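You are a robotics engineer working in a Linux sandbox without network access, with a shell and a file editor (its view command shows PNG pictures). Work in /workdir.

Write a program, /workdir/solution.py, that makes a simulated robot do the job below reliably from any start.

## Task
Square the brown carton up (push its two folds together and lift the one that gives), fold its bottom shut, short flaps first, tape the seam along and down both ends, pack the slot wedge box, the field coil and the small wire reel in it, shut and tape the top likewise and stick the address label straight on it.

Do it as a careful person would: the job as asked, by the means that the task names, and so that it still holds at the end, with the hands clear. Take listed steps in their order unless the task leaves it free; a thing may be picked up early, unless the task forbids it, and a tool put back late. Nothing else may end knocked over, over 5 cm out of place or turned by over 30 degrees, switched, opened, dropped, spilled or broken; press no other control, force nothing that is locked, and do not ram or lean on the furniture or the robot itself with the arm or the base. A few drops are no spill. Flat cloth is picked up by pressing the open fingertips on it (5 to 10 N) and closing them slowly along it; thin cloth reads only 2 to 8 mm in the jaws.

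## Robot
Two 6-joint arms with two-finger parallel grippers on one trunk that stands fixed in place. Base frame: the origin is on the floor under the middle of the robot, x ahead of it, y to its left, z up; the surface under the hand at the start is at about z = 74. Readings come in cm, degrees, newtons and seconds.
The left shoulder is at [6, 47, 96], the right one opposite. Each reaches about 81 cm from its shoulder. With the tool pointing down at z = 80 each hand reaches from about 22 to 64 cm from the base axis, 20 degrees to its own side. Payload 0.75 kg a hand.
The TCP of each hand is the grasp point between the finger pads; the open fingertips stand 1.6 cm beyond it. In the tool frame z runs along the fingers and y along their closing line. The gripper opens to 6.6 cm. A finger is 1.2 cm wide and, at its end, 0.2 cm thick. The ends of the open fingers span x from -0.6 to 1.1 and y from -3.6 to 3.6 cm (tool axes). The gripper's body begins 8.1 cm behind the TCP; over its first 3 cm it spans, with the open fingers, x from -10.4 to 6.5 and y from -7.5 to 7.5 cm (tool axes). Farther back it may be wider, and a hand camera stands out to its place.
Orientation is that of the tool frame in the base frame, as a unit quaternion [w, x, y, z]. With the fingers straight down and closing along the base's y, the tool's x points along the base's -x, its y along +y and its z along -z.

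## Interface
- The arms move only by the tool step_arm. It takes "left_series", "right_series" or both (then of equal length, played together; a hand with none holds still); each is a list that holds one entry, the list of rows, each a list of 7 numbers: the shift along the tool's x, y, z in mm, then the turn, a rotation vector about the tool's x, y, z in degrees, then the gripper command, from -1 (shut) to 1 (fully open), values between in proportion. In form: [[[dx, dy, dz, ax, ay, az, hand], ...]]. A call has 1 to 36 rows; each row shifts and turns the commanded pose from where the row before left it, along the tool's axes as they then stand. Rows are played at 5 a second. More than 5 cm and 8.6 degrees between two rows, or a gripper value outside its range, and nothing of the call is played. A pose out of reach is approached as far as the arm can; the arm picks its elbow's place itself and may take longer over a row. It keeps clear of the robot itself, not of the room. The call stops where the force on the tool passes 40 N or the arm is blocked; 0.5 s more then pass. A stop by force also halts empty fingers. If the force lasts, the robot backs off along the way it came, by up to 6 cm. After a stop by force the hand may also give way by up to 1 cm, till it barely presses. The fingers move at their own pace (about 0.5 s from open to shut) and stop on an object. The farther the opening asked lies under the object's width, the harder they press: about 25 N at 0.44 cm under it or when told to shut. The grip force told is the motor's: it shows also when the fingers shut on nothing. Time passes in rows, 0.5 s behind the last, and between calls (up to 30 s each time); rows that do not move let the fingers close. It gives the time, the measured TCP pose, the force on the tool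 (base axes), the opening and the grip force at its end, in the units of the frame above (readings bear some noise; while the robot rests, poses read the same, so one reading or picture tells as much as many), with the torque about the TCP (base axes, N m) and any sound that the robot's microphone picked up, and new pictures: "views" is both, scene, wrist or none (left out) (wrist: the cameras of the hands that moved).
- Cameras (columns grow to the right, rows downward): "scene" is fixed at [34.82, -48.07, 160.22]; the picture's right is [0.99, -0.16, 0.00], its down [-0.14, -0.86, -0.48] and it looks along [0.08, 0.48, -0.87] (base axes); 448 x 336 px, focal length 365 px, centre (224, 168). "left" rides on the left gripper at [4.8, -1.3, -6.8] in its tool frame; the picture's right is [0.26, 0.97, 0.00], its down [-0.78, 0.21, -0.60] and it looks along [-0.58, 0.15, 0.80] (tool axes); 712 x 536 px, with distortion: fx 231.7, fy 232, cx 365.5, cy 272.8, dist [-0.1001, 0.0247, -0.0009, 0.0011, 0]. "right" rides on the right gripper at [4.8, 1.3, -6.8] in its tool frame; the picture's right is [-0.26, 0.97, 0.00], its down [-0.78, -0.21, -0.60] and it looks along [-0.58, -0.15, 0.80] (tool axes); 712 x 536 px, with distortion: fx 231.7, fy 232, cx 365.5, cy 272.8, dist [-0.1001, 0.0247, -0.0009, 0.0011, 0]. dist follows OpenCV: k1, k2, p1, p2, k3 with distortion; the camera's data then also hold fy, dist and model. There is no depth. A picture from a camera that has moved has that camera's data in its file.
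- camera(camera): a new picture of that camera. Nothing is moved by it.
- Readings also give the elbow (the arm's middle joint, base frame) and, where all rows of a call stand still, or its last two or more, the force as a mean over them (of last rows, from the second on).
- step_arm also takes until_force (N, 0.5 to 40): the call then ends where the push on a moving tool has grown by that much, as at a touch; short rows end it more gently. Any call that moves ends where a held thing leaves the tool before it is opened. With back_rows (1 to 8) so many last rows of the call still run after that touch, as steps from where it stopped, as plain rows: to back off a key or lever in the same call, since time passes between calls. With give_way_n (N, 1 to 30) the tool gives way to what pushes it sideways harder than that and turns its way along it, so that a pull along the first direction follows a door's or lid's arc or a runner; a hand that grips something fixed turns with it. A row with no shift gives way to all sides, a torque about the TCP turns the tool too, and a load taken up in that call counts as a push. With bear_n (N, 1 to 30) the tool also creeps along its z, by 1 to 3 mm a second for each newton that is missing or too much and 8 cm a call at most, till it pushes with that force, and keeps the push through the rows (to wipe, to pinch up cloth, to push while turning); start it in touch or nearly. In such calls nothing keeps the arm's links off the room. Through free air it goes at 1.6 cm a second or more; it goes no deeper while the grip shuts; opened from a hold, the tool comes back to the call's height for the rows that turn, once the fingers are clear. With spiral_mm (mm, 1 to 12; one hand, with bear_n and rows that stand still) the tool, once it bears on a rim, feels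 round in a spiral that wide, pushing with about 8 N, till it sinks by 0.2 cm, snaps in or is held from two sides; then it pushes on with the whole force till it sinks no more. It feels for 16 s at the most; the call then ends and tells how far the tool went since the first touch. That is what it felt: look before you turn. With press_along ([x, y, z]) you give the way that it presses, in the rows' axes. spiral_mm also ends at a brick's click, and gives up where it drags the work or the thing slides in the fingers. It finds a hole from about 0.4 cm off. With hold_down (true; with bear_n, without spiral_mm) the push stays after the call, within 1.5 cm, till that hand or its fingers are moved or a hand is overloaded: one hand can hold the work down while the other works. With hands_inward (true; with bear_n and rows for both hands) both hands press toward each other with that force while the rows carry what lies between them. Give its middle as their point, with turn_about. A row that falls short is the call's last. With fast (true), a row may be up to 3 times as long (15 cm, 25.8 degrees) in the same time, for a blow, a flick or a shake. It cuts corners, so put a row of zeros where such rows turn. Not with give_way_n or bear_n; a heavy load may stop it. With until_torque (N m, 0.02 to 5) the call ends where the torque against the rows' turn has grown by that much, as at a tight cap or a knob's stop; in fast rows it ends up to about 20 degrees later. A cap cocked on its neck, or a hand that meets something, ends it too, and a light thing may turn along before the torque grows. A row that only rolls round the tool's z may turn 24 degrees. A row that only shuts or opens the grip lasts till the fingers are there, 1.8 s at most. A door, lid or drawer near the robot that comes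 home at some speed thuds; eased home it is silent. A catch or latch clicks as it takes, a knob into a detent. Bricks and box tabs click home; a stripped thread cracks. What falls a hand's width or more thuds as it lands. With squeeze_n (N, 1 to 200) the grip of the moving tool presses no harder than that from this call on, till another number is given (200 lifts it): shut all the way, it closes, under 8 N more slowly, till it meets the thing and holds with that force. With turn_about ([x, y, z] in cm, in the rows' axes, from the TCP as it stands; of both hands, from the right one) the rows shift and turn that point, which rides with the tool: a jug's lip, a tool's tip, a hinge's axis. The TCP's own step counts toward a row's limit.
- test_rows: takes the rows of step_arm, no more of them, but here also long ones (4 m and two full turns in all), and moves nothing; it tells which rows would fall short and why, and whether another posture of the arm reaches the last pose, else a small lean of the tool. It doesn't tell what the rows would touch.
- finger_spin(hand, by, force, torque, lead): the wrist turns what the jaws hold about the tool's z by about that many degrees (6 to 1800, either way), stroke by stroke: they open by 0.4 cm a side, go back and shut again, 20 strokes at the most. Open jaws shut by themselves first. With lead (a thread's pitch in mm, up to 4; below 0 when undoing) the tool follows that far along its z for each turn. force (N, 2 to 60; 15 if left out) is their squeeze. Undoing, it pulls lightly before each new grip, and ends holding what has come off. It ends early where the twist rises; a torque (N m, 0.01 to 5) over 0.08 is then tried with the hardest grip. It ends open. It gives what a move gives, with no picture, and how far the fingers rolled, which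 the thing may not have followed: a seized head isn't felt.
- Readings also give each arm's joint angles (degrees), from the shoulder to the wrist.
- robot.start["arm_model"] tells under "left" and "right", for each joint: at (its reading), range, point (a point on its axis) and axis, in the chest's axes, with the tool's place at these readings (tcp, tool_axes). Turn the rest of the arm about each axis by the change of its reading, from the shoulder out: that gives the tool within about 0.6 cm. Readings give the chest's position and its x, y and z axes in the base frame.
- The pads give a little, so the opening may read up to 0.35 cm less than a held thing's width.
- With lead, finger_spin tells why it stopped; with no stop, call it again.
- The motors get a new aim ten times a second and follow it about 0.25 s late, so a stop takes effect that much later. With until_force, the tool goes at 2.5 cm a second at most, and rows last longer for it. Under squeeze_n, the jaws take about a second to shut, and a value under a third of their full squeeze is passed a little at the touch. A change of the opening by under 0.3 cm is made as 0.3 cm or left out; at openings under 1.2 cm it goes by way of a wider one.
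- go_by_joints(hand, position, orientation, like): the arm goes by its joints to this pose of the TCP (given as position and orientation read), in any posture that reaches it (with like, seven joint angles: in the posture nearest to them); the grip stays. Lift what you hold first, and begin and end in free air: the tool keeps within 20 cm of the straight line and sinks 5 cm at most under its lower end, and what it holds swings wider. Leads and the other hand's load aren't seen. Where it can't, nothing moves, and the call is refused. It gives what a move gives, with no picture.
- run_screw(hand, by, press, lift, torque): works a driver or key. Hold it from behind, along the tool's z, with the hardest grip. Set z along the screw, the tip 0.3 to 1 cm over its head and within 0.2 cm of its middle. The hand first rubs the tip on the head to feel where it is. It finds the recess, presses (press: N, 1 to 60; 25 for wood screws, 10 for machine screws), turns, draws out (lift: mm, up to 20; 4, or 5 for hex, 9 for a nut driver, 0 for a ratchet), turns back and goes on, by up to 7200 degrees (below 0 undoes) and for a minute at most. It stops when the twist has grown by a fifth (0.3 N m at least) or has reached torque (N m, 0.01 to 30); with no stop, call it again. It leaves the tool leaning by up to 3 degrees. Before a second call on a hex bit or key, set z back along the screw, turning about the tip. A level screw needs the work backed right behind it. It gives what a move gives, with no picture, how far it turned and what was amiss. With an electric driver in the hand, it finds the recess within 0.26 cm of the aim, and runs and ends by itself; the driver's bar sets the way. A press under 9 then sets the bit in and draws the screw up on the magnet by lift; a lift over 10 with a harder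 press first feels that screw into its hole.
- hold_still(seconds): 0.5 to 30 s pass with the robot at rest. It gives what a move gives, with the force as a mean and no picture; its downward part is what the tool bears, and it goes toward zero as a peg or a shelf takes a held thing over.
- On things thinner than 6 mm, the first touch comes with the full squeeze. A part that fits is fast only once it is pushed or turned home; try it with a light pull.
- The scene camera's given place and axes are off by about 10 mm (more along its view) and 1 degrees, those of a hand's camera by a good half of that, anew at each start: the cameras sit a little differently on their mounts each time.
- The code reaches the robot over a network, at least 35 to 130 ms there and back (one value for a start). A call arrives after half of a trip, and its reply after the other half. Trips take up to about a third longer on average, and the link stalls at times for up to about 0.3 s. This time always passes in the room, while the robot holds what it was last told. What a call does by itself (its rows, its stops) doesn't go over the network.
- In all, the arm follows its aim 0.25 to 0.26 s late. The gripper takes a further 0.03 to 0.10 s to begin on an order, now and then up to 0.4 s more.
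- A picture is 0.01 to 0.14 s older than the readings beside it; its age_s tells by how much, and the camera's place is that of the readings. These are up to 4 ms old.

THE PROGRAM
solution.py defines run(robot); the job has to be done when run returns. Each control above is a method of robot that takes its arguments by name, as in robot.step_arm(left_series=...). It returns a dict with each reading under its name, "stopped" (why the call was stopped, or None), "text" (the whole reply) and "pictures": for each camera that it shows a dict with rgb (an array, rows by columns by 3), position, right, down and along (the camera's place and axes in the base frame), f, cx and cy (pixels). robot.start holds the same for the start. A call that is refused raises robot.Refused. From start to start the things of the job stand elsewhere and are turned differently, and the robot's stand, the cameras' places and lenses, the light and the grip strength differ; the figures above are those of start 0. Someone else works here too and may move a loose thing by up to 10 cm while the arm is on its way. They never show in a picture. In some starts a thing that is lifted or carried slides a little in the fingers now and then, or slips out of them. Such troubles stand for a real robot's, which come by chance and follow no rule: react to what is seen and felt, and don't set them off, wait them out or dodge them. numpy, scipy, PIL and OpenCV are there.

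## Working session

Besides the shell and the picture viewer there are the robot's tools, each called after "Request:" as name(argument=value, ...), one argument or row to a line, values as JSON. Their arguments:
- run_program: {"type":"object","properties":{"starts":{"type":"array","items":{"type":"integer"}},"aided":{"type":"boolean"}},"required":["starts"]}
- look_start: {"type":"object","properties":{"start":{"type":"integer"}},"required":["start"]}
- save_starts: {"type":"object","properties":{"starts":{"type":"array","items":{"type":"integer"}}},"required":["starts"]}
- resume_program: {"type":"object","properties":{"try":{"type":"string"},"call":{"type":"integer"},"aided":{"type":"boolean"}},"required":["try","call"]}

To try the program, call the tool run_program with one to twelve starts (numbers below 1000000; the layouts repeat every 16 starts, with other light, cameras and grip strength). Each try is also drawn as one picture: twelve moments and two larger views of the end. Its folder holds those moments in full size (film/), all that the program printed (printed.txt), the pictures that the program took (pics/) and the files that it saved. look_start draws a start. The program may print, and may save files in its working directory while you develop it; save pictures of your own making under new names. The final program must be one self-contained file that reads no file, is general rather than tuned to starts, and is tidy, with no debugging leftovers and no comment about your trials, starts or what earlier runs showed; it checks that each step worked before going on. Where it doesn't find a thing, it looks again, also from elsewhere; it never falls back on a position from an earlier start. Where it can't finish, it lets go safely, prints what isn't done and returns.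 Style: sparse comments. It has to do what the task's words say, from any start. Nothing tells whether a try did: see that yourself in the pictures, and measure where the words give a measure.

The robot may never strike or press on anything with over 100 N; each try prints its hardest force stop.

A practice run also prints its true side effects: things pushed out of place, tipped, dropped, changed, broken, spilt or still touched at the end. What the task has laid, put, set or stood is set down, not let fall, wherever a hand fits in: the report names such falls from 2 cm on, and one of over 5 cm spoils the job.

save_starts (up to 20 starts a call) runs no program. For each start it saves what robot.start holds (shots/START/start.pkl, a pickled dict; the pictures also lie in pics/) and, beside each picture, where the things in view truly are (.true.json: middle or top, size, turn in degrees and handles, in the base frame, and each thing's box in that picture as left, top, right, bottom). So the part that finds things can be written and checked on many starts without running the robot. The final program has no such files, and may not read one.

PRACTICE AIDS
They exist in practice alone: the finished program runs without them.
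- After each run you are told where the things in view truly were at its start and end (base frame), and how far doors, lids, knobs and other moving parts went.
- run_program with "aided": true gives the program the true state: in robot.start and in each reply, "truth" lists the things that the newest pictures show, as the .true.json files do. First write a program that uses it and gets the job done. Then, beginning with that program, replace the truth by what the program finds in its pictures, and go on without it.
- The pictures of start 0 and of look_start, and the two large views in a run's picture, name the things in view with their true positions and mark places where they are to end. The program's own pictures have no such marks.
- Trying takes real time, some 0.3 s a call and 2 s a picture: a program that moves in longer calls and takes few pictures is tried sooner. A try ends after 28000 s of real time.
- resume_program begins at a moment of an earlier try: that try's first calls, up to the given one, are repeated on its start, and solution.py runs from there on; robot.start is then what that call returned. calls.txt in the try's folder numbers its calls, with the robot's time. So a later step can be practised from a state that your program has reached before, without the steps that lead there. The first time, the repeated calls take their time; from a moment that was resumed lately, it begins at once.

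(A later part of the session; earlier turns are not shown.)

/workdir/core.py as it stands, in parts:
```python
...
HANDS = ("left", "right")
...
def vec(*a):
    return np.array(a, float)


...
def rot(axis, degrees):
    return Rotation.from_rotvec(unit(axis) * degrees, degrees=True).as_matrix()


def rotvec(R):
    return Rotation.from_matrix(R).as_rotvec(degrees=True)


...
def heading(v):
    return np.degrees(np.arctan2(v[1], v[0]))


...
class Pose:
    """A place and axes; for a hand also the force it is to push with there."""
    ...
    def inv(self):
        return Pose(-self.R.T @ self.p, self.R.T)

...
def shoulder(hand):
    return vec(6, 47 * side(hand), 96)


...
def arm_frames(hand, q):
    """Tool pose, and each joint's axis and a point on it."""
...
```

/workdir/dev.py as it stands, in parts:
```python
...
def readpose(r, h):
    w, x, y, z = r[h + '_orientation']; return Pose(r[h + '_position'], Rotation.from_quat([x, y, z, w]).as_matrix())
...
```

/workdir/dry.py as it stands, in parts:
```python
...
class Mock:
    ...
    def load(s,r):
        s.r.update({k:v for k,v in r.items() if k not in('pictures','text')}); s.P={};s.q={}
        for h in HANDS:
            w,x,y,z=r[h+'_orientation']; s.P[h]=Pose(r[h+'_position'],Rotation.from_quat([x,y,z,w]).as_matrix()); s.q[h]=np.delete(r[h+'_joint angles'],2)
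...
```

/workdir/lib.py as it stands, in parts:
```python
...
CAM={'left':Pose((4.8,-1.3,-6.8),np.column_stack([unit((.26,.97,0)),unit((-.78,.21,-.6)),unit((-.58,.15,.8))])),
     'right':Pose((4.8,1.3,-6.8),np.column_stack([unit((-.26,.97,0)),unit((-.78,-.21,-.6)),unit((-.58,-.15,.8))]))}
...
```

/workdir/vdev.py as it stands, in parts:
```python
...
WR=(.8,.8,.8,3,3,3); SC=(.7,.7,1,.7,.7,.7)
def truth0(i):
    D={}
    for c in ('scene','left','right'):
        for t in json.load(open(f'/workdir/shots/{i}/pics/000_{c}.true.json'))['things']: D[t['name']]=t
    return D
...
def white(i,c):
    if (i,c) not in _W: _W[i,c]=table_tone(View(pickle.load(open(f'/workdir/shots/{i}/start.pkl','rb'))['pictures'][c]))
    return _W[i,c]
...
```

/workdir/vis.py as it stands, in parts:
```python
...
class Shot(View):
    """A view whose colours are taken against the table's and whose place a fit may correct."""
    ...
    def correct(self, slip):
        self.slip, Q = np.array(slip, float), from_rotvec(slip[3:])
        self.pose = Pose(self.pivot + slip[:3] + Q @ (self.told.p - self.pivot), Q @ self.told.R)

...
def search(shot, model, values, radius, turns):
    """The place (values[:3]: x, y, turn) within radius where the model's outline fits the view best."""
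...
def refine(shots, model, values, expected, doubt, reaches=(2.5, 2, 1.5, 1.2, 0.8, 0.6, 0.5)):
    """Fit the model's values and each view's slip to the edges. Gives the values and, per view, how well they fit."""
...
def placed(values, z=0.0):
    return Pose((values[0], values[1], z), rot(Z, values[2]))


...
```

Request:
run_program(
  starts=[4,8,10],
  aided=true,
)

```text
start 4: the program ran to its end; ended at 123 s after 72 calls; force stops 0; side effects: none; picture: runs/069_start4/film.png
truly, at the start (base frame, cm): brown carton middle [42.6, 7.3, 74.2], turned -97.0 degrees; slot wedge box middle [43.0, 30.0, 76.1], turned -88.0 degrees; brown carton inside top [38.2, 7.9, 81.8], turned -97.0 degrees; field coil middle [51.9, 35.1, 76.2], turned -88.0 degrees; small wire reel middle [52.1, 25.3, 76.5], turned -88.0 degrees; address label middle [33.4, -30.9, 81.5], turned -100.0 degrees; brown carton back bottom flap middle [32.0, -6.5, 75.1], turned to 0.0 degrees (shut 90.0, open 0.0); brown carton back wall middle [40.8, -7.6, 75.1], turned to 178.0 degrees (shut 90.0, open 0.0); brown carton left bottom flap middle [34.6, 11.3, 74.8], turned to 0.0 degrees (shut 90.0, open 0.0); brown carton back top flap middle [49.6, -8.6, 75.1], turned to 0.0 degrees (shut 90.0, open 0.0); brown carton front bottom flap middle [33.8, 8.4, 74.2], turned to 0.0 degrees (shut 90.0, open 0.0); brown carton left wall middle [43.0, 10.3, 74.8], turned to 2.0 degrees (shut 90.0, open 0.0); packing board middle [47.8, 30.2, 74.3], turned -88.0 degrees; label feeder middle [36.6, -31.5, 77.7], turned -100.0 degrees; brown carton left top flap middle [51.4, 9.3, 74.8], turned to 0.0 degrees (shut 90.0, open 0.0); brown carton front top flap middle [51.4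, 6.3, 74.2], turned to 0.0 degrees (shut 90.0, open 0.0)
truly, at the end (base frame, cm): slot wedge box middle [43.0, 30.0, 76.1], turned -88.0 degrees; brown carton inside top [38.2, 7.9, 81.8], turned -97.0 degrees; field coil middle [51.9, 35.1, 76.2], turned -88.0 degrees; small wire reel middle [52.1, 25.3, 76.5], turned -88.0 degrees; address label middle [33.4, -30.9, 81.5], turned -100.0 degrees; label feeder middle [36.6, -31.5, 77.7], turned -100.0 degrees; packing board middle [47.8, 30.2, 74.3], turned -88.0 degrees; blue tape gun middle [56.9, -40.5, 76.9], turned 108.0 degrees; brown carton left bottom flap middle [34.6, 11.3, 74.8], turned to 0.0 degrees (shut 90.0, open 0.0); brown carton right wall middle [40.5, -10.6, 74.4], turned to 2.0 degrees (shut 90.0, open 0.0); brown carton right bottom flap middle [32.0, -9.5, 74.4], turned to -0.0 degrees (shut 90.0, open 0.0); brown carton left wall middle [43.0, 10.3, 74.8], turned to 2.0 degrees (shut 90.0, open 0.0); brown carton back wall middle [40.8, -7.6, 75.1], turned to 178.0 degrees (shut 90.0, open 0.0); brown carton back bottom flap middle [32.0, -6.5, 75.1], turned to 0.0 degrees (shut 90.0, open 0.0); brown carton front bottom flap middle [33.8, 8.4, 74.2], turned to 0.0 degrees (shut 90.0, open 0.0); brown carton back top flap middle [49.6, -8.6, 75.1], turned to 0.0 degrees (shut 90.0, open 0.0)
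truly, parts that move: brown carton back bottom flap turns from 90 (shut) to 0 (open) degrees: 0 at the start, 0 to 0 on the way, 0 at the end; brown carton back wall turns from 90 (shut) to 0 (open) degrees: 178 at the start, 178 to 178 on the way, 178 at the end; brown carton left bottom flap turns from 90 (shut) to 0 (open) degrees: 0 at the start, 0 to 0 on the way, 0 at the end; brown carton back top flap turns from 90 (shut) to 0 (open) degrees: 0 at the start, 0 to 0 on the way, 0 at the end; brown carton front bottom flap turns from 90 (shut) to 0 (open) degrees: 0 at the start, 0 to 0 on the way, 0 at the end; brown carton left wall turns from 90 (shut) to 0 (open) degrees: 2 at the start, 2 to 2 on the way, 2 at the end; brown carton left top flap turns from 90 (shut) to 0 (open) degrees: 0 at the start, 0 to 0 on the way, 0 at the end; brown carton front top flap turns from 90 (shut) to 0 (open) degrees: 0 at the start, 0 to 0 on the way, 0 at the end
   #3 baw=178 | carton [42.6 7.3 74.2] yaw -97 tilt 0
   #72 baw=178 | pe gun [56.9 -40.5 76.9] yaw 108 tilt 0

start 8: the program ran to its end; ended at 121 s after 72 calls; force stops 0; side effects: none; picture: runs/069_start8/film.png
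truly, at the start (base frame, cm): brown carton middle [46.4, 6.7, 74.2], turned -86.0 degrees; slot wedge box middle [42.7, 32.4, 76.1], turned -86.0 degrees; brown carton inside top [42.0, 6.4, 81.8], turned -86.0 degrees; field coil middle [51.3, 37.8, 76.2], turned -86.0 degrees; small wire reel middle [52.0, 28.0, 76.5], turned -86.0 degrees; address label middle [35.3, -33.2, 81.5], turned -82.0 degrees; packing board middle [47.5, 32.7, 74.3], turned -86.0 degrees; brown carton back bottom flap middle [38.6, -8.8, 75.1], turned to 0.0 degrees (shut 90.0, open 0.0); brown carton back wall middle [47.5, -8.2, 75.1], turned to 178.0 degrees (shut 90.0, open 0.0); brown carton front bottom flap middle [37.6, 6.1, 74.2], turned to 0.0 degrees (shut 90.0, open 0.0); brown carton left bottom flap middle [37.8, 9.2, 74.8], turned to 0.0 degrees (shut 90.0, open 0.0); brown carton left wall middle [46.2, 9.8, 74.8], turned to 2.0 degrees (shut 90.0, open 0.0); label feeder middle [38.6, -32.7, 77.7], turned -82.0 degrees; brown carton back top flap middle [56.4, -7.6, 75.1], turned to 0.0 degrees (shut 90.0, open 0.0); brown carton left top flap middle [54.7, 10.4, 74.8], turned to 0.0 degrees (shut 90.0, open 0.0); brown carton front top flap middle [55.3, 7.4, 74.2], turned to 0.0 degrees (shut 90.0, open 0.0)
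truly, at the end (base frame, cm): slot wedge box middle [42.7, 32.4, 76.1], turned -86.0 degrees; brown carton inside top [42.0, 6.4, 81.8], turned -86.0 degrees; field coil middle [51.3, 37.8, 76.2], turned -86.0 degrees; small wire reel middle [52.0, 28.0, 76.5], turned -86.0 degrees; address label middle [35.3, -33.2, 81.5], turned -82.0 degrees; label feeder middle [38.6, -32.7, 77.7], turned -82.0 degrees; packing board middle [47.5, 32.7, 74.3], turned -86.0 degrees; blue tape gun middle [56.9, -39.2, 76.9], turned 92.0 degrees; brown carton right bottom flap middle [39.2, -11.8, 74.4], turned to -0.0 degrees (shut 90.0, open 0.0); brown carton back bottom flap middle [38.6, -8.8, 75.1], turned to 0.0 degrees (shut 90.0, open 0.0); brown carton left bottom flap middle [37.8, 9.2, 74.8], turned to 0.0 degrees (shut 90.0, open 0.0); brown carton right wall middle [47.7, -11.2, 74.4], turned to 2.0 degrees (shut 90.0, open 0.0); brown carton left wall middle [46.2, 9.8, 74.8], turned to 2.0 degrees (shut 90.0, open 0.0); brown carton back wall middle [47.5, -8.2, 75.1], turned to 178.0 degrees (shut 90.0, open 0.0); brown carton front bottom flap middle [37.6, 6.1, 74.2], turned to 0.0 degrees (shut 90.0, open 0.0); brown carton left top flap middle [54.7, 10.4, 74.8], turned to 0.0 degrees (shut 90.0, open 0.0)
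truly, parts that move: brown carton back bottom flap turns from 90 (shut) to 0 (open) degrees: 0 at the start, 0 to 0 on the way, 0 at the end; brown carton back wall turns from 90 (shut) to 0 (open) degrees: 178 at the start, 178 to 178 on the way, 178 at the end; brown carton front bottom flap turns from 90 (shut) to 0 (open) degrees: 0 at the start, 0 to 0 on the way, 0 at the end; brown carton left bottom flap turns from 90 (shut) to 0 (open) degrees: 0 at the start, 0 to 0 on the way, 0 at the end; brown carton left wall turns from 90 (shut) to 0 (open) degrees: 2 at the start, 2 to 2 on the way, 2 at the end; brown carton back top flap turns from 90 (shut) to 0 (open) degrees: 0 at the start, 0 to 0 on the way, 0 at the end; brown carton left top flap turns from 90 (shut) to 0 (open) degrees: 0 at the start, 0 to 0 on the way, 0 at the end; brown carton front top flap turns from 90 (shut) to 0 (open) degrees: 0 at the start, 0 to 0 on the way, 0 at the end
   #3 baw=178 | carton [46.4 6.7 74.2] yaw -86 tilt 0
   #72 baw=178 | pe gun [56.9 -39.2 76.9] yaw 92 tilt 0

start 10: the program ran to its end; ended at 125 s after 72 calls; force stops 0; side effects: none; picture: runs/069_start10/film.png
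truly, at the start (base frame, cm): brown carton middle [44.3, 7.2, 74.2], turned -88.0 degrees; slot wedge box middle [40.8, 30.8, 76.1], turned -87.0 degrees; brown carton inside top [39.8, 7.0, 81.8], turned -88.0 degrees; field coil middle [49.5, 36.1, 76.2], turned -87.0 degrees; small wire reel middle [50.0, 26.3, 76.5], turned -87.0 degrees; address label middle [35.6, -31.9, 81.5], turned -89.0 degrees; brown carton back bottom flap middle [36.0, -8.2, 75.1], turned to 0.0 degrees (shut 90.0, open 0.0); brown carton back wall middle [44.9, -7.8, 75.1], turned to 178.0 degrees (shut 90.0, open 0.0); brown carton right wall middle [45.0, -10.8, 74.4], turned to 2.0 degrees (shut 90.0, open 0.0); brown carton front bottom flap middle [35.4, 6.8, 74.2], turned to 0.0 degrees (shut 90.0, open 0.0); brown carton left bottom flap middle [35.7, 9.8, 74.8], turned to 0.0 degrees (shut 90.0, open 0.0); brown carton left wall middle [44.2, 10.2, 74.8], turned to 2.0 degrees (shut 90.0, open 0.0); brown carton back top flap middle [53.8, -7.5, 75.1], turned to 0.0 degrees (shut 90.0, open 0.0); brown carton front top flap middle [53.2, 7.5, 74.2], turned to 0.0 degrees (shut 90.0, open 0.0); label feeder middle [38.9, -31.8, 77.7], turned -89.0 degrees; brown carton left top flap middle [52.7, 10.5, 74.8], turned to 0.0 degrees (shut 90.0, open 0.0)
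truly, at the end (base frame, cm): slot wedge box middle [40.8, 30.8, 76.1], turned -87.0 degrees; brown carton inside top [39.8, 7.0, 81.8], turned -88.0 degrees; field coil middle [49.5, 36.1, 76.2], turned -87.0 degrees; small wire reel middle [50.0, 26.3, 76.5], turned -87.0 degrees; address label middle [35.6, -31.9, 81.5], turned -89.0 degrees; label feeder middle [38.9, -31.8, 77.7], turned -89.0 degrees; packing board middle [45.6, 31.1, 74.3], turned -87.0 degrees; blue tape gun middle [57.3, -39.9, 76.9], turned 82.0 degrees; brown carton right bottom flap middle [36.5, -11.2, 74.4], turned to -0.0 degrees (shut 90.0, open 0.0); brown carton left bottom flap middle [35.7, 9.8, 74.8], turned to 0.0 degrees (shut 90.0, open 0.0); brown carton back bottom flap middle [36.0, -8.2, 75.1], turned to 0.0 degrees (shut 90.0, open 0.0); brown carton left wall middle [44.2, 10.2, 74.8], turned to 2.0 degrees (shut 90.0, open 0.0); brown carton right wall middle [45.0, -10.8, 74.4], turned to 2.0 degrees (shut 90.0, open 0.0); brown carton front bottom flap middle [35.4, 6.8, 74.2], turned to 0.0 degrees (shut 90.0, open 0.0); brown carton back wall middle [44.9, -7.8, 75.1], turned to 178.0 degrees (shut 90.0, open 0.0); brown carton left top flap middle [52.7, 10.5, 74.8], turned to 0.0 degrees (shut 90.0, open 0.0)
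truly, parts that move: brown carton back bottom flap turns from 90 (shut) to 0 (open) degrees: 0 at the start, 0 to 0 on the way, 0 at the end; brown carton back wall turns from 90 (shut) to 0 (open) degrees: 178 at the start, 178 to 178 on the way, 178 at the end; brown carton right wall turns from 90 (shut) to 0 (open) degrees: 2 at the start, 2 to 2 on the way, 2 at the end; brown carton front bottom flap turns from 90 (shut) to 0 (open) degrees: 0 at the start, 0 to 0 on the way, 0 at the end; brown carton left bottom flap turns from 90 (shut) to 0 (open) degrees: 0 at the start, 0 to 0 on the way, 0 at the end; brown carton left wall turns from 90 (shut) to 0 (open) degrees: 2 at the start, 2 to 2 on the way, 2 at the end; brown carton back top flap turns from 90 (shut) to 0 (open) degrees: 0 at the start, 0 to 0 on the way, 0 at the end; brown carton front top flap turns from 90 (shut) to 0 (open) degrees: 0 at the start, 0 to 0 on the way, 0 at the end
   #3 baw=178 | carton [44.3 7.2 74.2] yaw -88 tilt 0
   #72 baw=178 | pe gun [57.3 -39.9 76.9] yaw 82 tilt 0
```

```bash
cd /workdir; ls -d runs/069*
```

```text
runs/069_start10
runs/069_start4
runs/069_start8
```

```bash
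cd /workdir && cat >> vis.py <<'EOF'


def align(shot, model, values, radius, turns):
    """Shift the view so that the model, left where it is, lies on what the view shows."""
    seen = search(shot, model, values, radius, turns)
    move = placed(values) @ placed(seen).inv()
    pose = move @ shot.pose
    Q = pose.R @ shot.told.R.T
    shot.correct(np.r_[pose.p - shot.pivot - Q @ (shot.told.p - shot.pivot), rotvec(Q)])
EOF
cat >> vdev.py <<'EOF'
def shotf(f):
    d=pickle.load(open(f,'rb')); c=f.split('_')[-1][:-4]; i=int(f.split('start')[1].split('/')[0])
    s=Shot(d['pic'],white(i,c) if i<16 else None,None if c=='scene' else vec(*d['read'][c+'_position']),np.zeros(6),SC if c=='scene' else WR)
    s.reads=d['read']; s.cam=c; s.truth={t['name'].replace('brown carton ',''):t for t in d['read'].get('truth',[])}; return s
EOF
python3 - <<'EOF'
from vdev import *
data={}
for i in (4,8,10):
    D=truth0(i); a=vec(*D['brown carton back bottom flap']['centre']); b=vec(*D['brown carton left bottom flap']['centre']); t=D['brown carton']
    yaw=heading(vec(*D['brown carton back wall']['centre'])-vec(*D['brown carton left wall']['centre']))
    yaw=(yaw+t['yaw'])/2; P=Pose(t['centre'],rot(Z,yaw)); tv=vec(*(P@vec(7.5,0,0))[:2],yaw+180)
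    for h in HANDS:
        out=[]
        for f in sorted(glob.glob(f'runs/069_start{i}/p*_{h}.pkl'))[1:]:
            s=shotf(f); s.doubt=vec(2,2,2,6,6,6); align(s,flat_carton,tv,4,(-6,0,6))
            v,gr=refine([s],flat_carton,tv,tv,(0,0,0)); q=np.delete(s.reads[h+'_joint angles'],2)
            if gr[0][1]>.9 and gr[0][0]>300: out.append((q,s.slip,readpose(s.reads,h),f))
            if i==4 and h=='right': print(np.round(q),f1(s.slip),gr[0][0],round(gr[0][1],2))
        data[i,h]=out; S=np.array([o[1] for o in out]); print(i,h,len(out),'mean',S.mean(0),'sd',S.std(0))
pickle.dump(data,open('tmp/cal.pkl','wb'))
EOF
```

```text
4 left 15 mean [ 1.3 -0.2  0.4  5.9  1.   0.2] sd [1.1 0.6 0.5 0.9 1.1 0.9]
[  75.   34.   72.  -48.   70. -158.] [-0.5 -1.6 0.1 3.5 6.2 -0.1] 506 0.98
[  48.    9.   98.  -14.   41. -115.] [-0.9 -2.4 -0.0 6.3 1.0 -0.9] 592 0.99
[ 58.  31.  66. -14.  70. -89.] [-0.7 -1.9 0.3 6.2 2.6 0.4] 506 0.98
[ 59.  16.  90. -12.  52. -80.] [-0.9 -2.3 0.2 6.1 2.0 -0.8] 474 0.96
[ 41.  35.  67.   6.  71. -34.] [-0.9 -1.6 0.5 6.5 0.2 -1.0] 386 0.95
[ 42.  36.  67.  -1.  76. -24.] [-1.7 -0.7 0.4 5.5 -0.9 -1.3] 402 0.98
[ 27.  20. 102.  60.  59. -15.] [0.6 -2.2 0.8 5.2 -1.3 -3.8] 574 0.95
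[ 56.  13.  90. -19.  65. -10.] [-1.6 -1.6 -0.4 5.4 2.3 -0.3] 546 0.99
[36.  9. 96. 24. 63. -0.] [-0.4 -1.7 0.6 6.4 0.1 -1.7] 658 0.98
[ 47.   9. 110.  34.  25.  16.] [-0.2 -2.3 0.6 5.1 0.3 -3.7] 386 0.76
[ 70.  47.  52. -28.  92.  16.] [-1.2 -0.8 0.0 3.5 5.1 0.1] 420 0.95
[54. 40. 52. 14. 80. 23.] [0.0 -1.2 1.7 5.8 3.3 -0.3] 522 0.97
[39. 15. 86. 22. 74. 66.] [-0.0 -1.5 0.8 7.4 1.2 -1.3] 608 0.99
[46.  6. 99. 21. 63. 70.] [-0.1 -1.4 1.0 6.6 1.7 -1.4] 576 0.99
[ 63.  38.  50.  -2.  89. 115.] [-0.3 -0.7 1.4 5.5 4.8 0.6] 560 0.98
[ 68.  32.  63. -19.  78. 136.] [-0.3 -0.5 1.2 4.6 5.9 0.4] 446 0.97
4 right 15 mean [-0.6 -1.5  0.6  5.6  2.3 -0.8] sd [0.6 0.6 0.6 1.1 2.3 1.1]
8 left 15 mean [ 1.1 -0.7  0.1  4.5 -0.9 -1.6] sd [0.6 0.6 0.5 0.7 0.8 0.7]
8 right 16 mean [-0.1 -0.8  0.2  0.4 -2.7 -1.3] sd [0.5 0.8 0.9 2.1 1.7 1.1]
10 left 15 mean [ 0.4 -0.4  1.1  0.7  0.9 -1.5] sd [0.4 0.5 0.3 0.7 0.9 0.4]
10 right 16 mean [ 0.1 -0.5 -0.4  0.8 -1.4  6. ] sd [0.4 0.4 0.5 1.7 1.9 0.7]
```

```bash
cd /workdir && cat > cal.py <<'EOF'
from vdev import *
np.set_printoptions(precision=2)
data=pickle.load(open('tmp/cal.pkl','rb'))
def basis(h,q):
    P,ax,pt=arm_frames(h,q); J=np.vstack([np.radians(np.cross(ax,P.p-pt)).T,ax.T])
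    cam=P@CAM[h].p
    M=np.zeros((6,6)); M[:3,:3]=P.R; M[3:,3:]=P.R; M[:3,3:]=np.radians(np.cross(P.R.T,P.p-cam)).T
    lever=np.einsum('ij,ij->i',ax,np.cross(P@vec(-1.5,0,-11)-pt,-Z))
    return J,M,lever
W=1/vec(.25,.25,.25,.5,.5,.5)
def solve(grav,verbose=True,sj=3):
    keys=list(data); n=12*len(keys)+6; A=[];b=[]
    for k,key in enumerate(keys):
        for q,s,P,f in data[key]:
            J,M,l=basis(key[1],q); r=np.zeros((6,n)); r[:,12*k:12*k+6]=J; r[:,12*k+6:12*k+12]=M; r[:,-6:]=J*l*grav; A.append(r*W[:,None]); b.append(s*W)
    A=np.vstack(A); b=np.concatenate(b); pr=np.r_[np.tile(np.r_[[sj]*6,[.35]*3,[.4]*3],len(keys)),[.2]*6]
    x=np.linalg.solve(A.T@A+np.diag(1/pr**2),A.T@b); res=(b-A@x).reshape(-1,6)/W
    print('rms',np.sqrt((res**2).mean(0)),'grav',x[-6:]*10)
    if verbose:
        for k,key in enumerate(keys): print(key,x[12*k:12*k+6],x[12*k+6:12*k+12])
    return res
solve(0,False); res=solve(1)
EOF
python3 cal.py
```

```text
rms [0.51 0.54 0.42 0.91 0.91 0.88] grav [0. 0. 0. 0. 0. 0.]
rms [0.5  0.54 0.41 0.91 0.93 0.84] grav [ 0.   -0.13  0.52  0.83 -0.75 -0.98]
(4, 'left') [ 0.1   7.13 -9.   -3.09  6.05  0.33] [ 0.86  0.24 -1.9   0.73 -0.21 -0.06]
(4, 'right') [-2.44 -4.42  5.16  6.   -4.75 -2.71] [ 0.09  0.26 -0.08  0.47  0.6  -0.07]
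(8, 'left') [ 0.44  5.49 -6.77 -3.47  3.12 -0.69] [-0.36 -0.45 -1.54 -0.02 -0.    0.07]
(8, 'right') [ 0.86 -1.47  1.27 -3.53 -2.36  3.7 ] [ 0.27 -0.49 -0.08 -0.03 -0.17  0.13]
(10, 'left') [-0.37  2.85 -4.28  0.59  1.35 -1.92] [ 0.17 -0.14 -1.48 -0.16 -0.75  0.04]
(10, 'right') [-0.67 -1.18  0.57  0.74 -1.56 -7.12] [ 0.28  0.17  0.75 -0.44  0.04 -0.14]
```

```bash
cd /workdir && cat > cal.py <<'EOF'
from vdev import *
np.set_printoptions(precision=2)
data=pickle.load(open('tmp/cal.pkl','rb'))
def basis(h,q):
    P,ax,pt=arm_frames(h,q); J=np.vstack([np.radians(np.cross(ax,P.p-pt)).T,ax.T])
    cam=P@CAM[h].p
    M=np.zeros((6,6)); M[:3,:3]=P.R; M[3:,3:]=P.R; M[:3,3:]=np.radians(np.cross(P.R.T,P.p-cam)).T
    lever=np.einsum('ij,ij->i',ax,np.cross(P@vec(-1.5,0,-11)-pt,-Z))
    Bs=np.eye(6); Bs[:3,3:]=np.radians(np.cross(np.eye(3),P.p-shoulder(h))).T
    return dict(J=J*3,M=M*[.4,.4,.6,.4,.4,.4],G=J*lever*.1,C=np.eye(6)*[1,1,1,3,3,3],B=Bs*[1,1,1,2,2,2],S=np.hstack([J*np.sin(np.radians(q)),J*np.cos(np.radians(q))])*2,K=J*np.sign(lever)*.5,
       S2=np.hstack([J*np.sin(np.radians(2*q)),J*np.cos(np.radians(2*q))]),L=J*q/60)
W=1/vec(.25,.25,.25,.5,.5,.5)
def loo(names):
    R=[]
    for key,d in data.items():
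        A=[np.hstack([basis(key[1],q)[n] for n in names])*W[:,None] for q,s,P,f in d]; b=[s*W for q,s,P,f in d]
        for i in range(len(d)):
            a=np.vstack(A[:i]+A[i+1:]); x=np.linalg.solve(a.T@a+np.eye(a.shape[1]),a.T@np.concatenate(b[:i]+b[i+1:])); R.append((b[i]-A[i]@x)/W)
    print(names,np.sqrt((np.array(R)**2).mean(0)))
if __name__=='__main__':
  for n in (['C'],['C','M'],['J','M'],['J','M','C'],['J','M','B'],['J','M','G'],['J','M','K'],['J','M','S'],['J','M','L'],['J','M','S','S2'],['J','M','C','G'],['J','M','C','G','S','K','B']): loo(n)
  for q,s,P,f in data[4,'left']: print(np.round(q),f1(s),f1(P.p),np.round(arm_frames('left',q)[0].gap(P),2))
EOF
python3 cal.py
```

```text
['C'] [0.69 0.64 0.63 1.41 1.67 0.92]
['C', 'M'] [0.57 0.44 0.57 0.88 1.23 0.77]
['J', 'M'] [0.63 0.61 0.46 1.   1.01 0.93]
['J', 'M', 'C'] [0.44 0.38 0.4  0.66 1.06 0.28]
['J', 'M', 'B'] [0.4  0.39 0.29 0.58 1.05 0.27]
['J', 'M', 'G'] [0.61 0.61 0.45 1.03 1.08 0.89]
['J', 'M', 'K'] [0.62 0.61 0.45 1.02 1.04 0.91]
['J', 'M', 'S'] [0.53 0.5  0.45 1.02 1.13 0.94]
['J', 'M', 'L'] [0.56 0.54 0.44 1.03 1.07 0.91]
['J', 'M', 'S', 'S2'] [0.53 0.49 0.45 1.06 1.16 1.  ]
['J', 'M', 'C', 'G'] [0.43 0.37 0.4  0.6  1.04 0.27]
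['J', 'M', 'C', 'G', 'S', 'K', 'B'] [0.42 0.37 0.3  0.57 1.14 0.41]
[ 51.  22.  71.  -9.  79. -92.] [3.3 -0.0 0.4 6.5 3.0 0.7] [39.4 10.4 99.9] [0.08 0.16]
[ 53.  42.  55.  -2.  78. -78.] [2.3 0.0 -0.1 7.4 2.4 0.1] [40.2 2.7 91.1] [0.04 0.04]
[ 57.   8. 112. -34.  37. -71.] [2.5 -0.1 1.2 5.6 1.5 0.1] [36.1 13.0 93.3] [0.05 0.17]
[ 57.   2. 104.  -6.  59. -61.] [2.1 0.6 1.1 6.2 1.5 -0.0] [29.6 13.3 98.8] [0.04 0.03]
[ 68.  10.  94. -23.  60. -48.] [1.9 0.3 1.0 4.9 -0.3 0.7] [29.4 6.5 99.3] [0.04 0.2 ]
[ 56.   8.  96. -15.  66. -46.] [1.6 0.8 0.8 5.2 0.1 0.5] [33.8 14.0 99.0] [0.05 0.11]
[48. 26. 70.  8. 85. -6.] [1.4 0.5 0.6 6.4 2.6 -0.1] [35.9 9.0 97.6] [0.03 0.11]
[54. 38. 51. -5. 86.  2.] [0.8 0.0 0.2 6.2 0.9 0.8] [39.9 3.8 96.6] [0.05 0.2 ]
[ 59.  28.  70. -21.  74.  16.] [0.9 -0.1 0.5 5.3 0.4 1.0] [38.7 6.2 97.4] [0.04 0.05]
[62. 25. 70. -2. 85. 47.] [0.7 -0.8 0.7 6.7 0.5 0.8] [29.3 5.0 98.5] [0.04 0.09]
[52. 44. 42.  7. 85. 50.] [0.6 -1.0 -0.4 6.9 1.6 0.6] [39.5 -0.6 95.9] [0.03 0.07]
[55. 34. 62. -4. 78. 68.] [0.3 -0.4 0.0 5.3 0.1 0.3] [37.7 3.5 94.6] [0.03 0.08]
[ 30.  22.  96.  53.  53. 117.] [-1.3 -0.4 -0.3 3.6 -1.1 -3.0] [42.2 11.0 93.9] [0.07 0.11]
[ 53.  16.  91.   4.  52. 128.] [0.6 -1.1 -0.1 5.8 0.6 -0.5] [35.0 6.7 95.8] [0.04 0.15]
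[ 58.  34.  52.   5.  84. 147.] [1.4 -1.5 -0.2 6.2 0.6 0.7] [34.0 -0.5 99.8] [0.08 0.14]
```

```bash
cd /workdir && python3 - <<'EOF'
from cal import *
import cal
def fitall(names,scale=None,show=False):
    R=[]
    for key,d in data.items():
        A=np.vstack([np.hstack([basis(key[1],q)[n]*(scale or {}).get(n,1) for n in names])*W[:,None] for q,s,P,f in d]); b=np.concatenate([s*W for q,s,P,f in d])
        w=np.ones(len(b))
        for _ in range(10):
            x=np.linalg.solve(A.T@(A*w[:,None])+np.eye(A.shape[1]),A.T@(w*b)); r=(b-A@x).reshape(-1,6); w=np.repeat(1/(1+(r**2).mean(1)),6)
        R.append(r/W)
        if show: print(key,'J',x[:6]*3,'M',x[6:12]*[.4,.4,.6,.4,.4,.4],'B',x[12:18]*[1,1,1,2,2,2]*(scale or {}).get('B',1))
    R=np.vstack(R); print(names,'med',np.median(abs(R),0)*1.48,'rms',np.sqrt((R**2).mean(0)))
    return R
R=fitall(['J','M','B'],{'B':3},True)
fitall(['J','M','B','G'],{'B':3}); fitall(['J','M','B','K'],{'B':3}); fitall(['J','M','C']); fitall(['J','M','B','C'],{'B':3})
print(R[:30])
EOF
```

```text
(4, 'left') J [ 0.35  1.66  0.32 -2.87  2.04  2.37] M [ 0.9   0.05 -0.44  0.37  0.   -0.07] B [ 2.43 -0.79  3.2   1.62  0.8  -1.4 ]
(4, 'right') J [-0.6  -1.57  0.83  4.05 -1.89 -3.25] M [ 0.1   0.42 -0.94  0.84  0.29 -0.09] B [-1.66 -0.74 -2.16  2.38  1.45 -2.38]
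(8, 'left') J [ 0.04 -1.04  1.01 -4.74  0.68 -0.68] M [-0.3  -0.51 -0.55 -0.19  0.22  0.06] B [ 0.62 -1.9   1.55  1.11  2.68 -0.17]
(8, 'right') J [ 0.29 -1.27  0.28 -5.01 -0.81  4.24] M [ 0.4  -0.28 -0.91  0.32 -0.47  0.11] B [ 0.02 -0.55 -1.6   1.28  1.57  1.14]
(10, 'left') J [-0.05 -3.17  1.03 -0.59 -0.66 -1.64] M [ 0.22 -0.25 -0.53 -0.25 -0.55  0.05] B [ 0.34 -0.84  1.87  2.4   3.43  0.21]
(10, 'right') J [-0.09 -0.58  0.26 -0.84 -0.01 -6.98] M [ 0.41  0.35 -0.22  0.06 -0.3  -0.14] B [-0.04 -0.04 -2.    2.33  1.11 -0.38]
['J', 'M', 'B'] med [0.21 0.29 0.22 0.48 0.56 0.2 ] rms [0.35 0.32 0.25 0.47 0.91 0.22]
['J', 'M', 'B', 'G'] med [0.21 0.29 0.21 0.44 0.57 0.18] rms [0.33 0.31 0.24 0.43 0.91 0.21]
['J', 'M', 'B', 'K'] med [0.21 0.3  0.22 0.46 0.55 0.19] rms [0.35 0.32 0.25 0.46 0.9  0.22]
['J', 'M', 'C'] med [0.24 0.3  0.35 0.48 0.59 0.21] rms [0.38 0.32 0.35 0.48 0.91 0.23]
['J', 'M', 'B', 'C'] med [0.21 0.28 0.17 0.46 0.53 0.22] rms [0.33 0.32 0.23 0.47 0.88 0.22]
[[ 0.99  0.23 -0.35  0.2   1.75 -0.13]
 [ 0.51 -0.34 -0.18  0.76  1.07 -0.3 ]
 [ 0.34 -0.03  0.1   0.2   0.65  0.15]
 [-0.04  0.24  0.34  0.04  0.12 -0.04]
 [-0.3   0.19  0.18 -0.54 -0.42  0.15]
 [-0.39  0.59 -0.21 -0.73 -0.85  0.02]
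 [ 0.35  0.23  0.22 -0.12  0.67 -0.14]
 [-0.07 -0.09  0.03  0.22 -0.25 -0.07]
 [ 0.02 -0.07  0.09  0.02  0.01  0.26]
 [-0.09 -0.6   0.17  0.61  0.26  0.23]
 [ 0.21 -0.49 -0.09  0.72  0.15 -0.04]
 [-0.22  0.17 -0.07 -0.58 -0.65 -0.14]
 [-2.12  1.01 -0.66 -1.51 -5.29 -0.45]
 [-0.38  0.12 -0.43 -0.17 -0.91 -0.11]
 [-0.05 -0.06 -0.28 -0.34 -0.03  0.04]
 [ 0.13  0.1   0.03  0.06  0.32  0.01]
 [-0.05  0.23 -0.02  0.18 -0.31 -0.25]
 [-0.01  0.1  -0.22 -0.03  0.07  0.06]
 [-0.1  -0.26 -0.26  0.04 -0.09 -0.08]
 [-0.12 -0.11 -0.04  0.   -0.62 -0.12]
 [-0.72  0.52  0.17 -0.83 -2.39 -0.77]
 [ 0.03  0.02 -0.05  0.09  0.03  0.29]
 [-0.08  0.06 -0.13  0.31 -0.37  0.16]
 [ 0.13 -0.11 -0.04  0.39  0.01  0.08]
 [-0.04 -0.06  0.03 -0.59  0.    0.05]
 [ 0.17 -0.11  0.1  -0.6   1.06  0.08]
 [ 0.06 -0.26  0.07  0.43 -0.2  -0.19]
 [ 0.04 -0.15  0.09  0.1  -0.03 -0.13]
 [-0.15  0.18  0.26 -0.58  0.22  0.05]
 [ 0.19  0.52  0.53 -0.49  0.71  0.08]]
```

```bash
cd /workdir && ls && wc -l *.py
```

```text
__pycache__
cal.py
core.py
dev.py
dry.py
e040.py
e041.py
e043.py
e045.py
e046.py
e047.py
e048.py
e050.py
e058.py
e059.py
e060.py
e061.py
e062.py
e068.py
exp.py
lib.py
mont.py
pics
pr.sh
runs
shots
solution.py
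start0
tmp
vdev.py
vis.py
   22 cal.py
  345 core.py
   94 dev.py
   57 dry.py
   42 e040.py
   20 e041.py
   27 e043.py
   20 e045.py
   23 e046.py
   29 e047.py
   43 e048.py
   28 e050.py
   24 e058.py
   28 e059.py
   27 e060.py
   33 e061.py
   49 e062.py
   20 e068.py
   21 exp.py
   70 lib.py
   20 mont.py
    2 solution.py
   32 vdev.py
  229 vis.py
 1305 total
```

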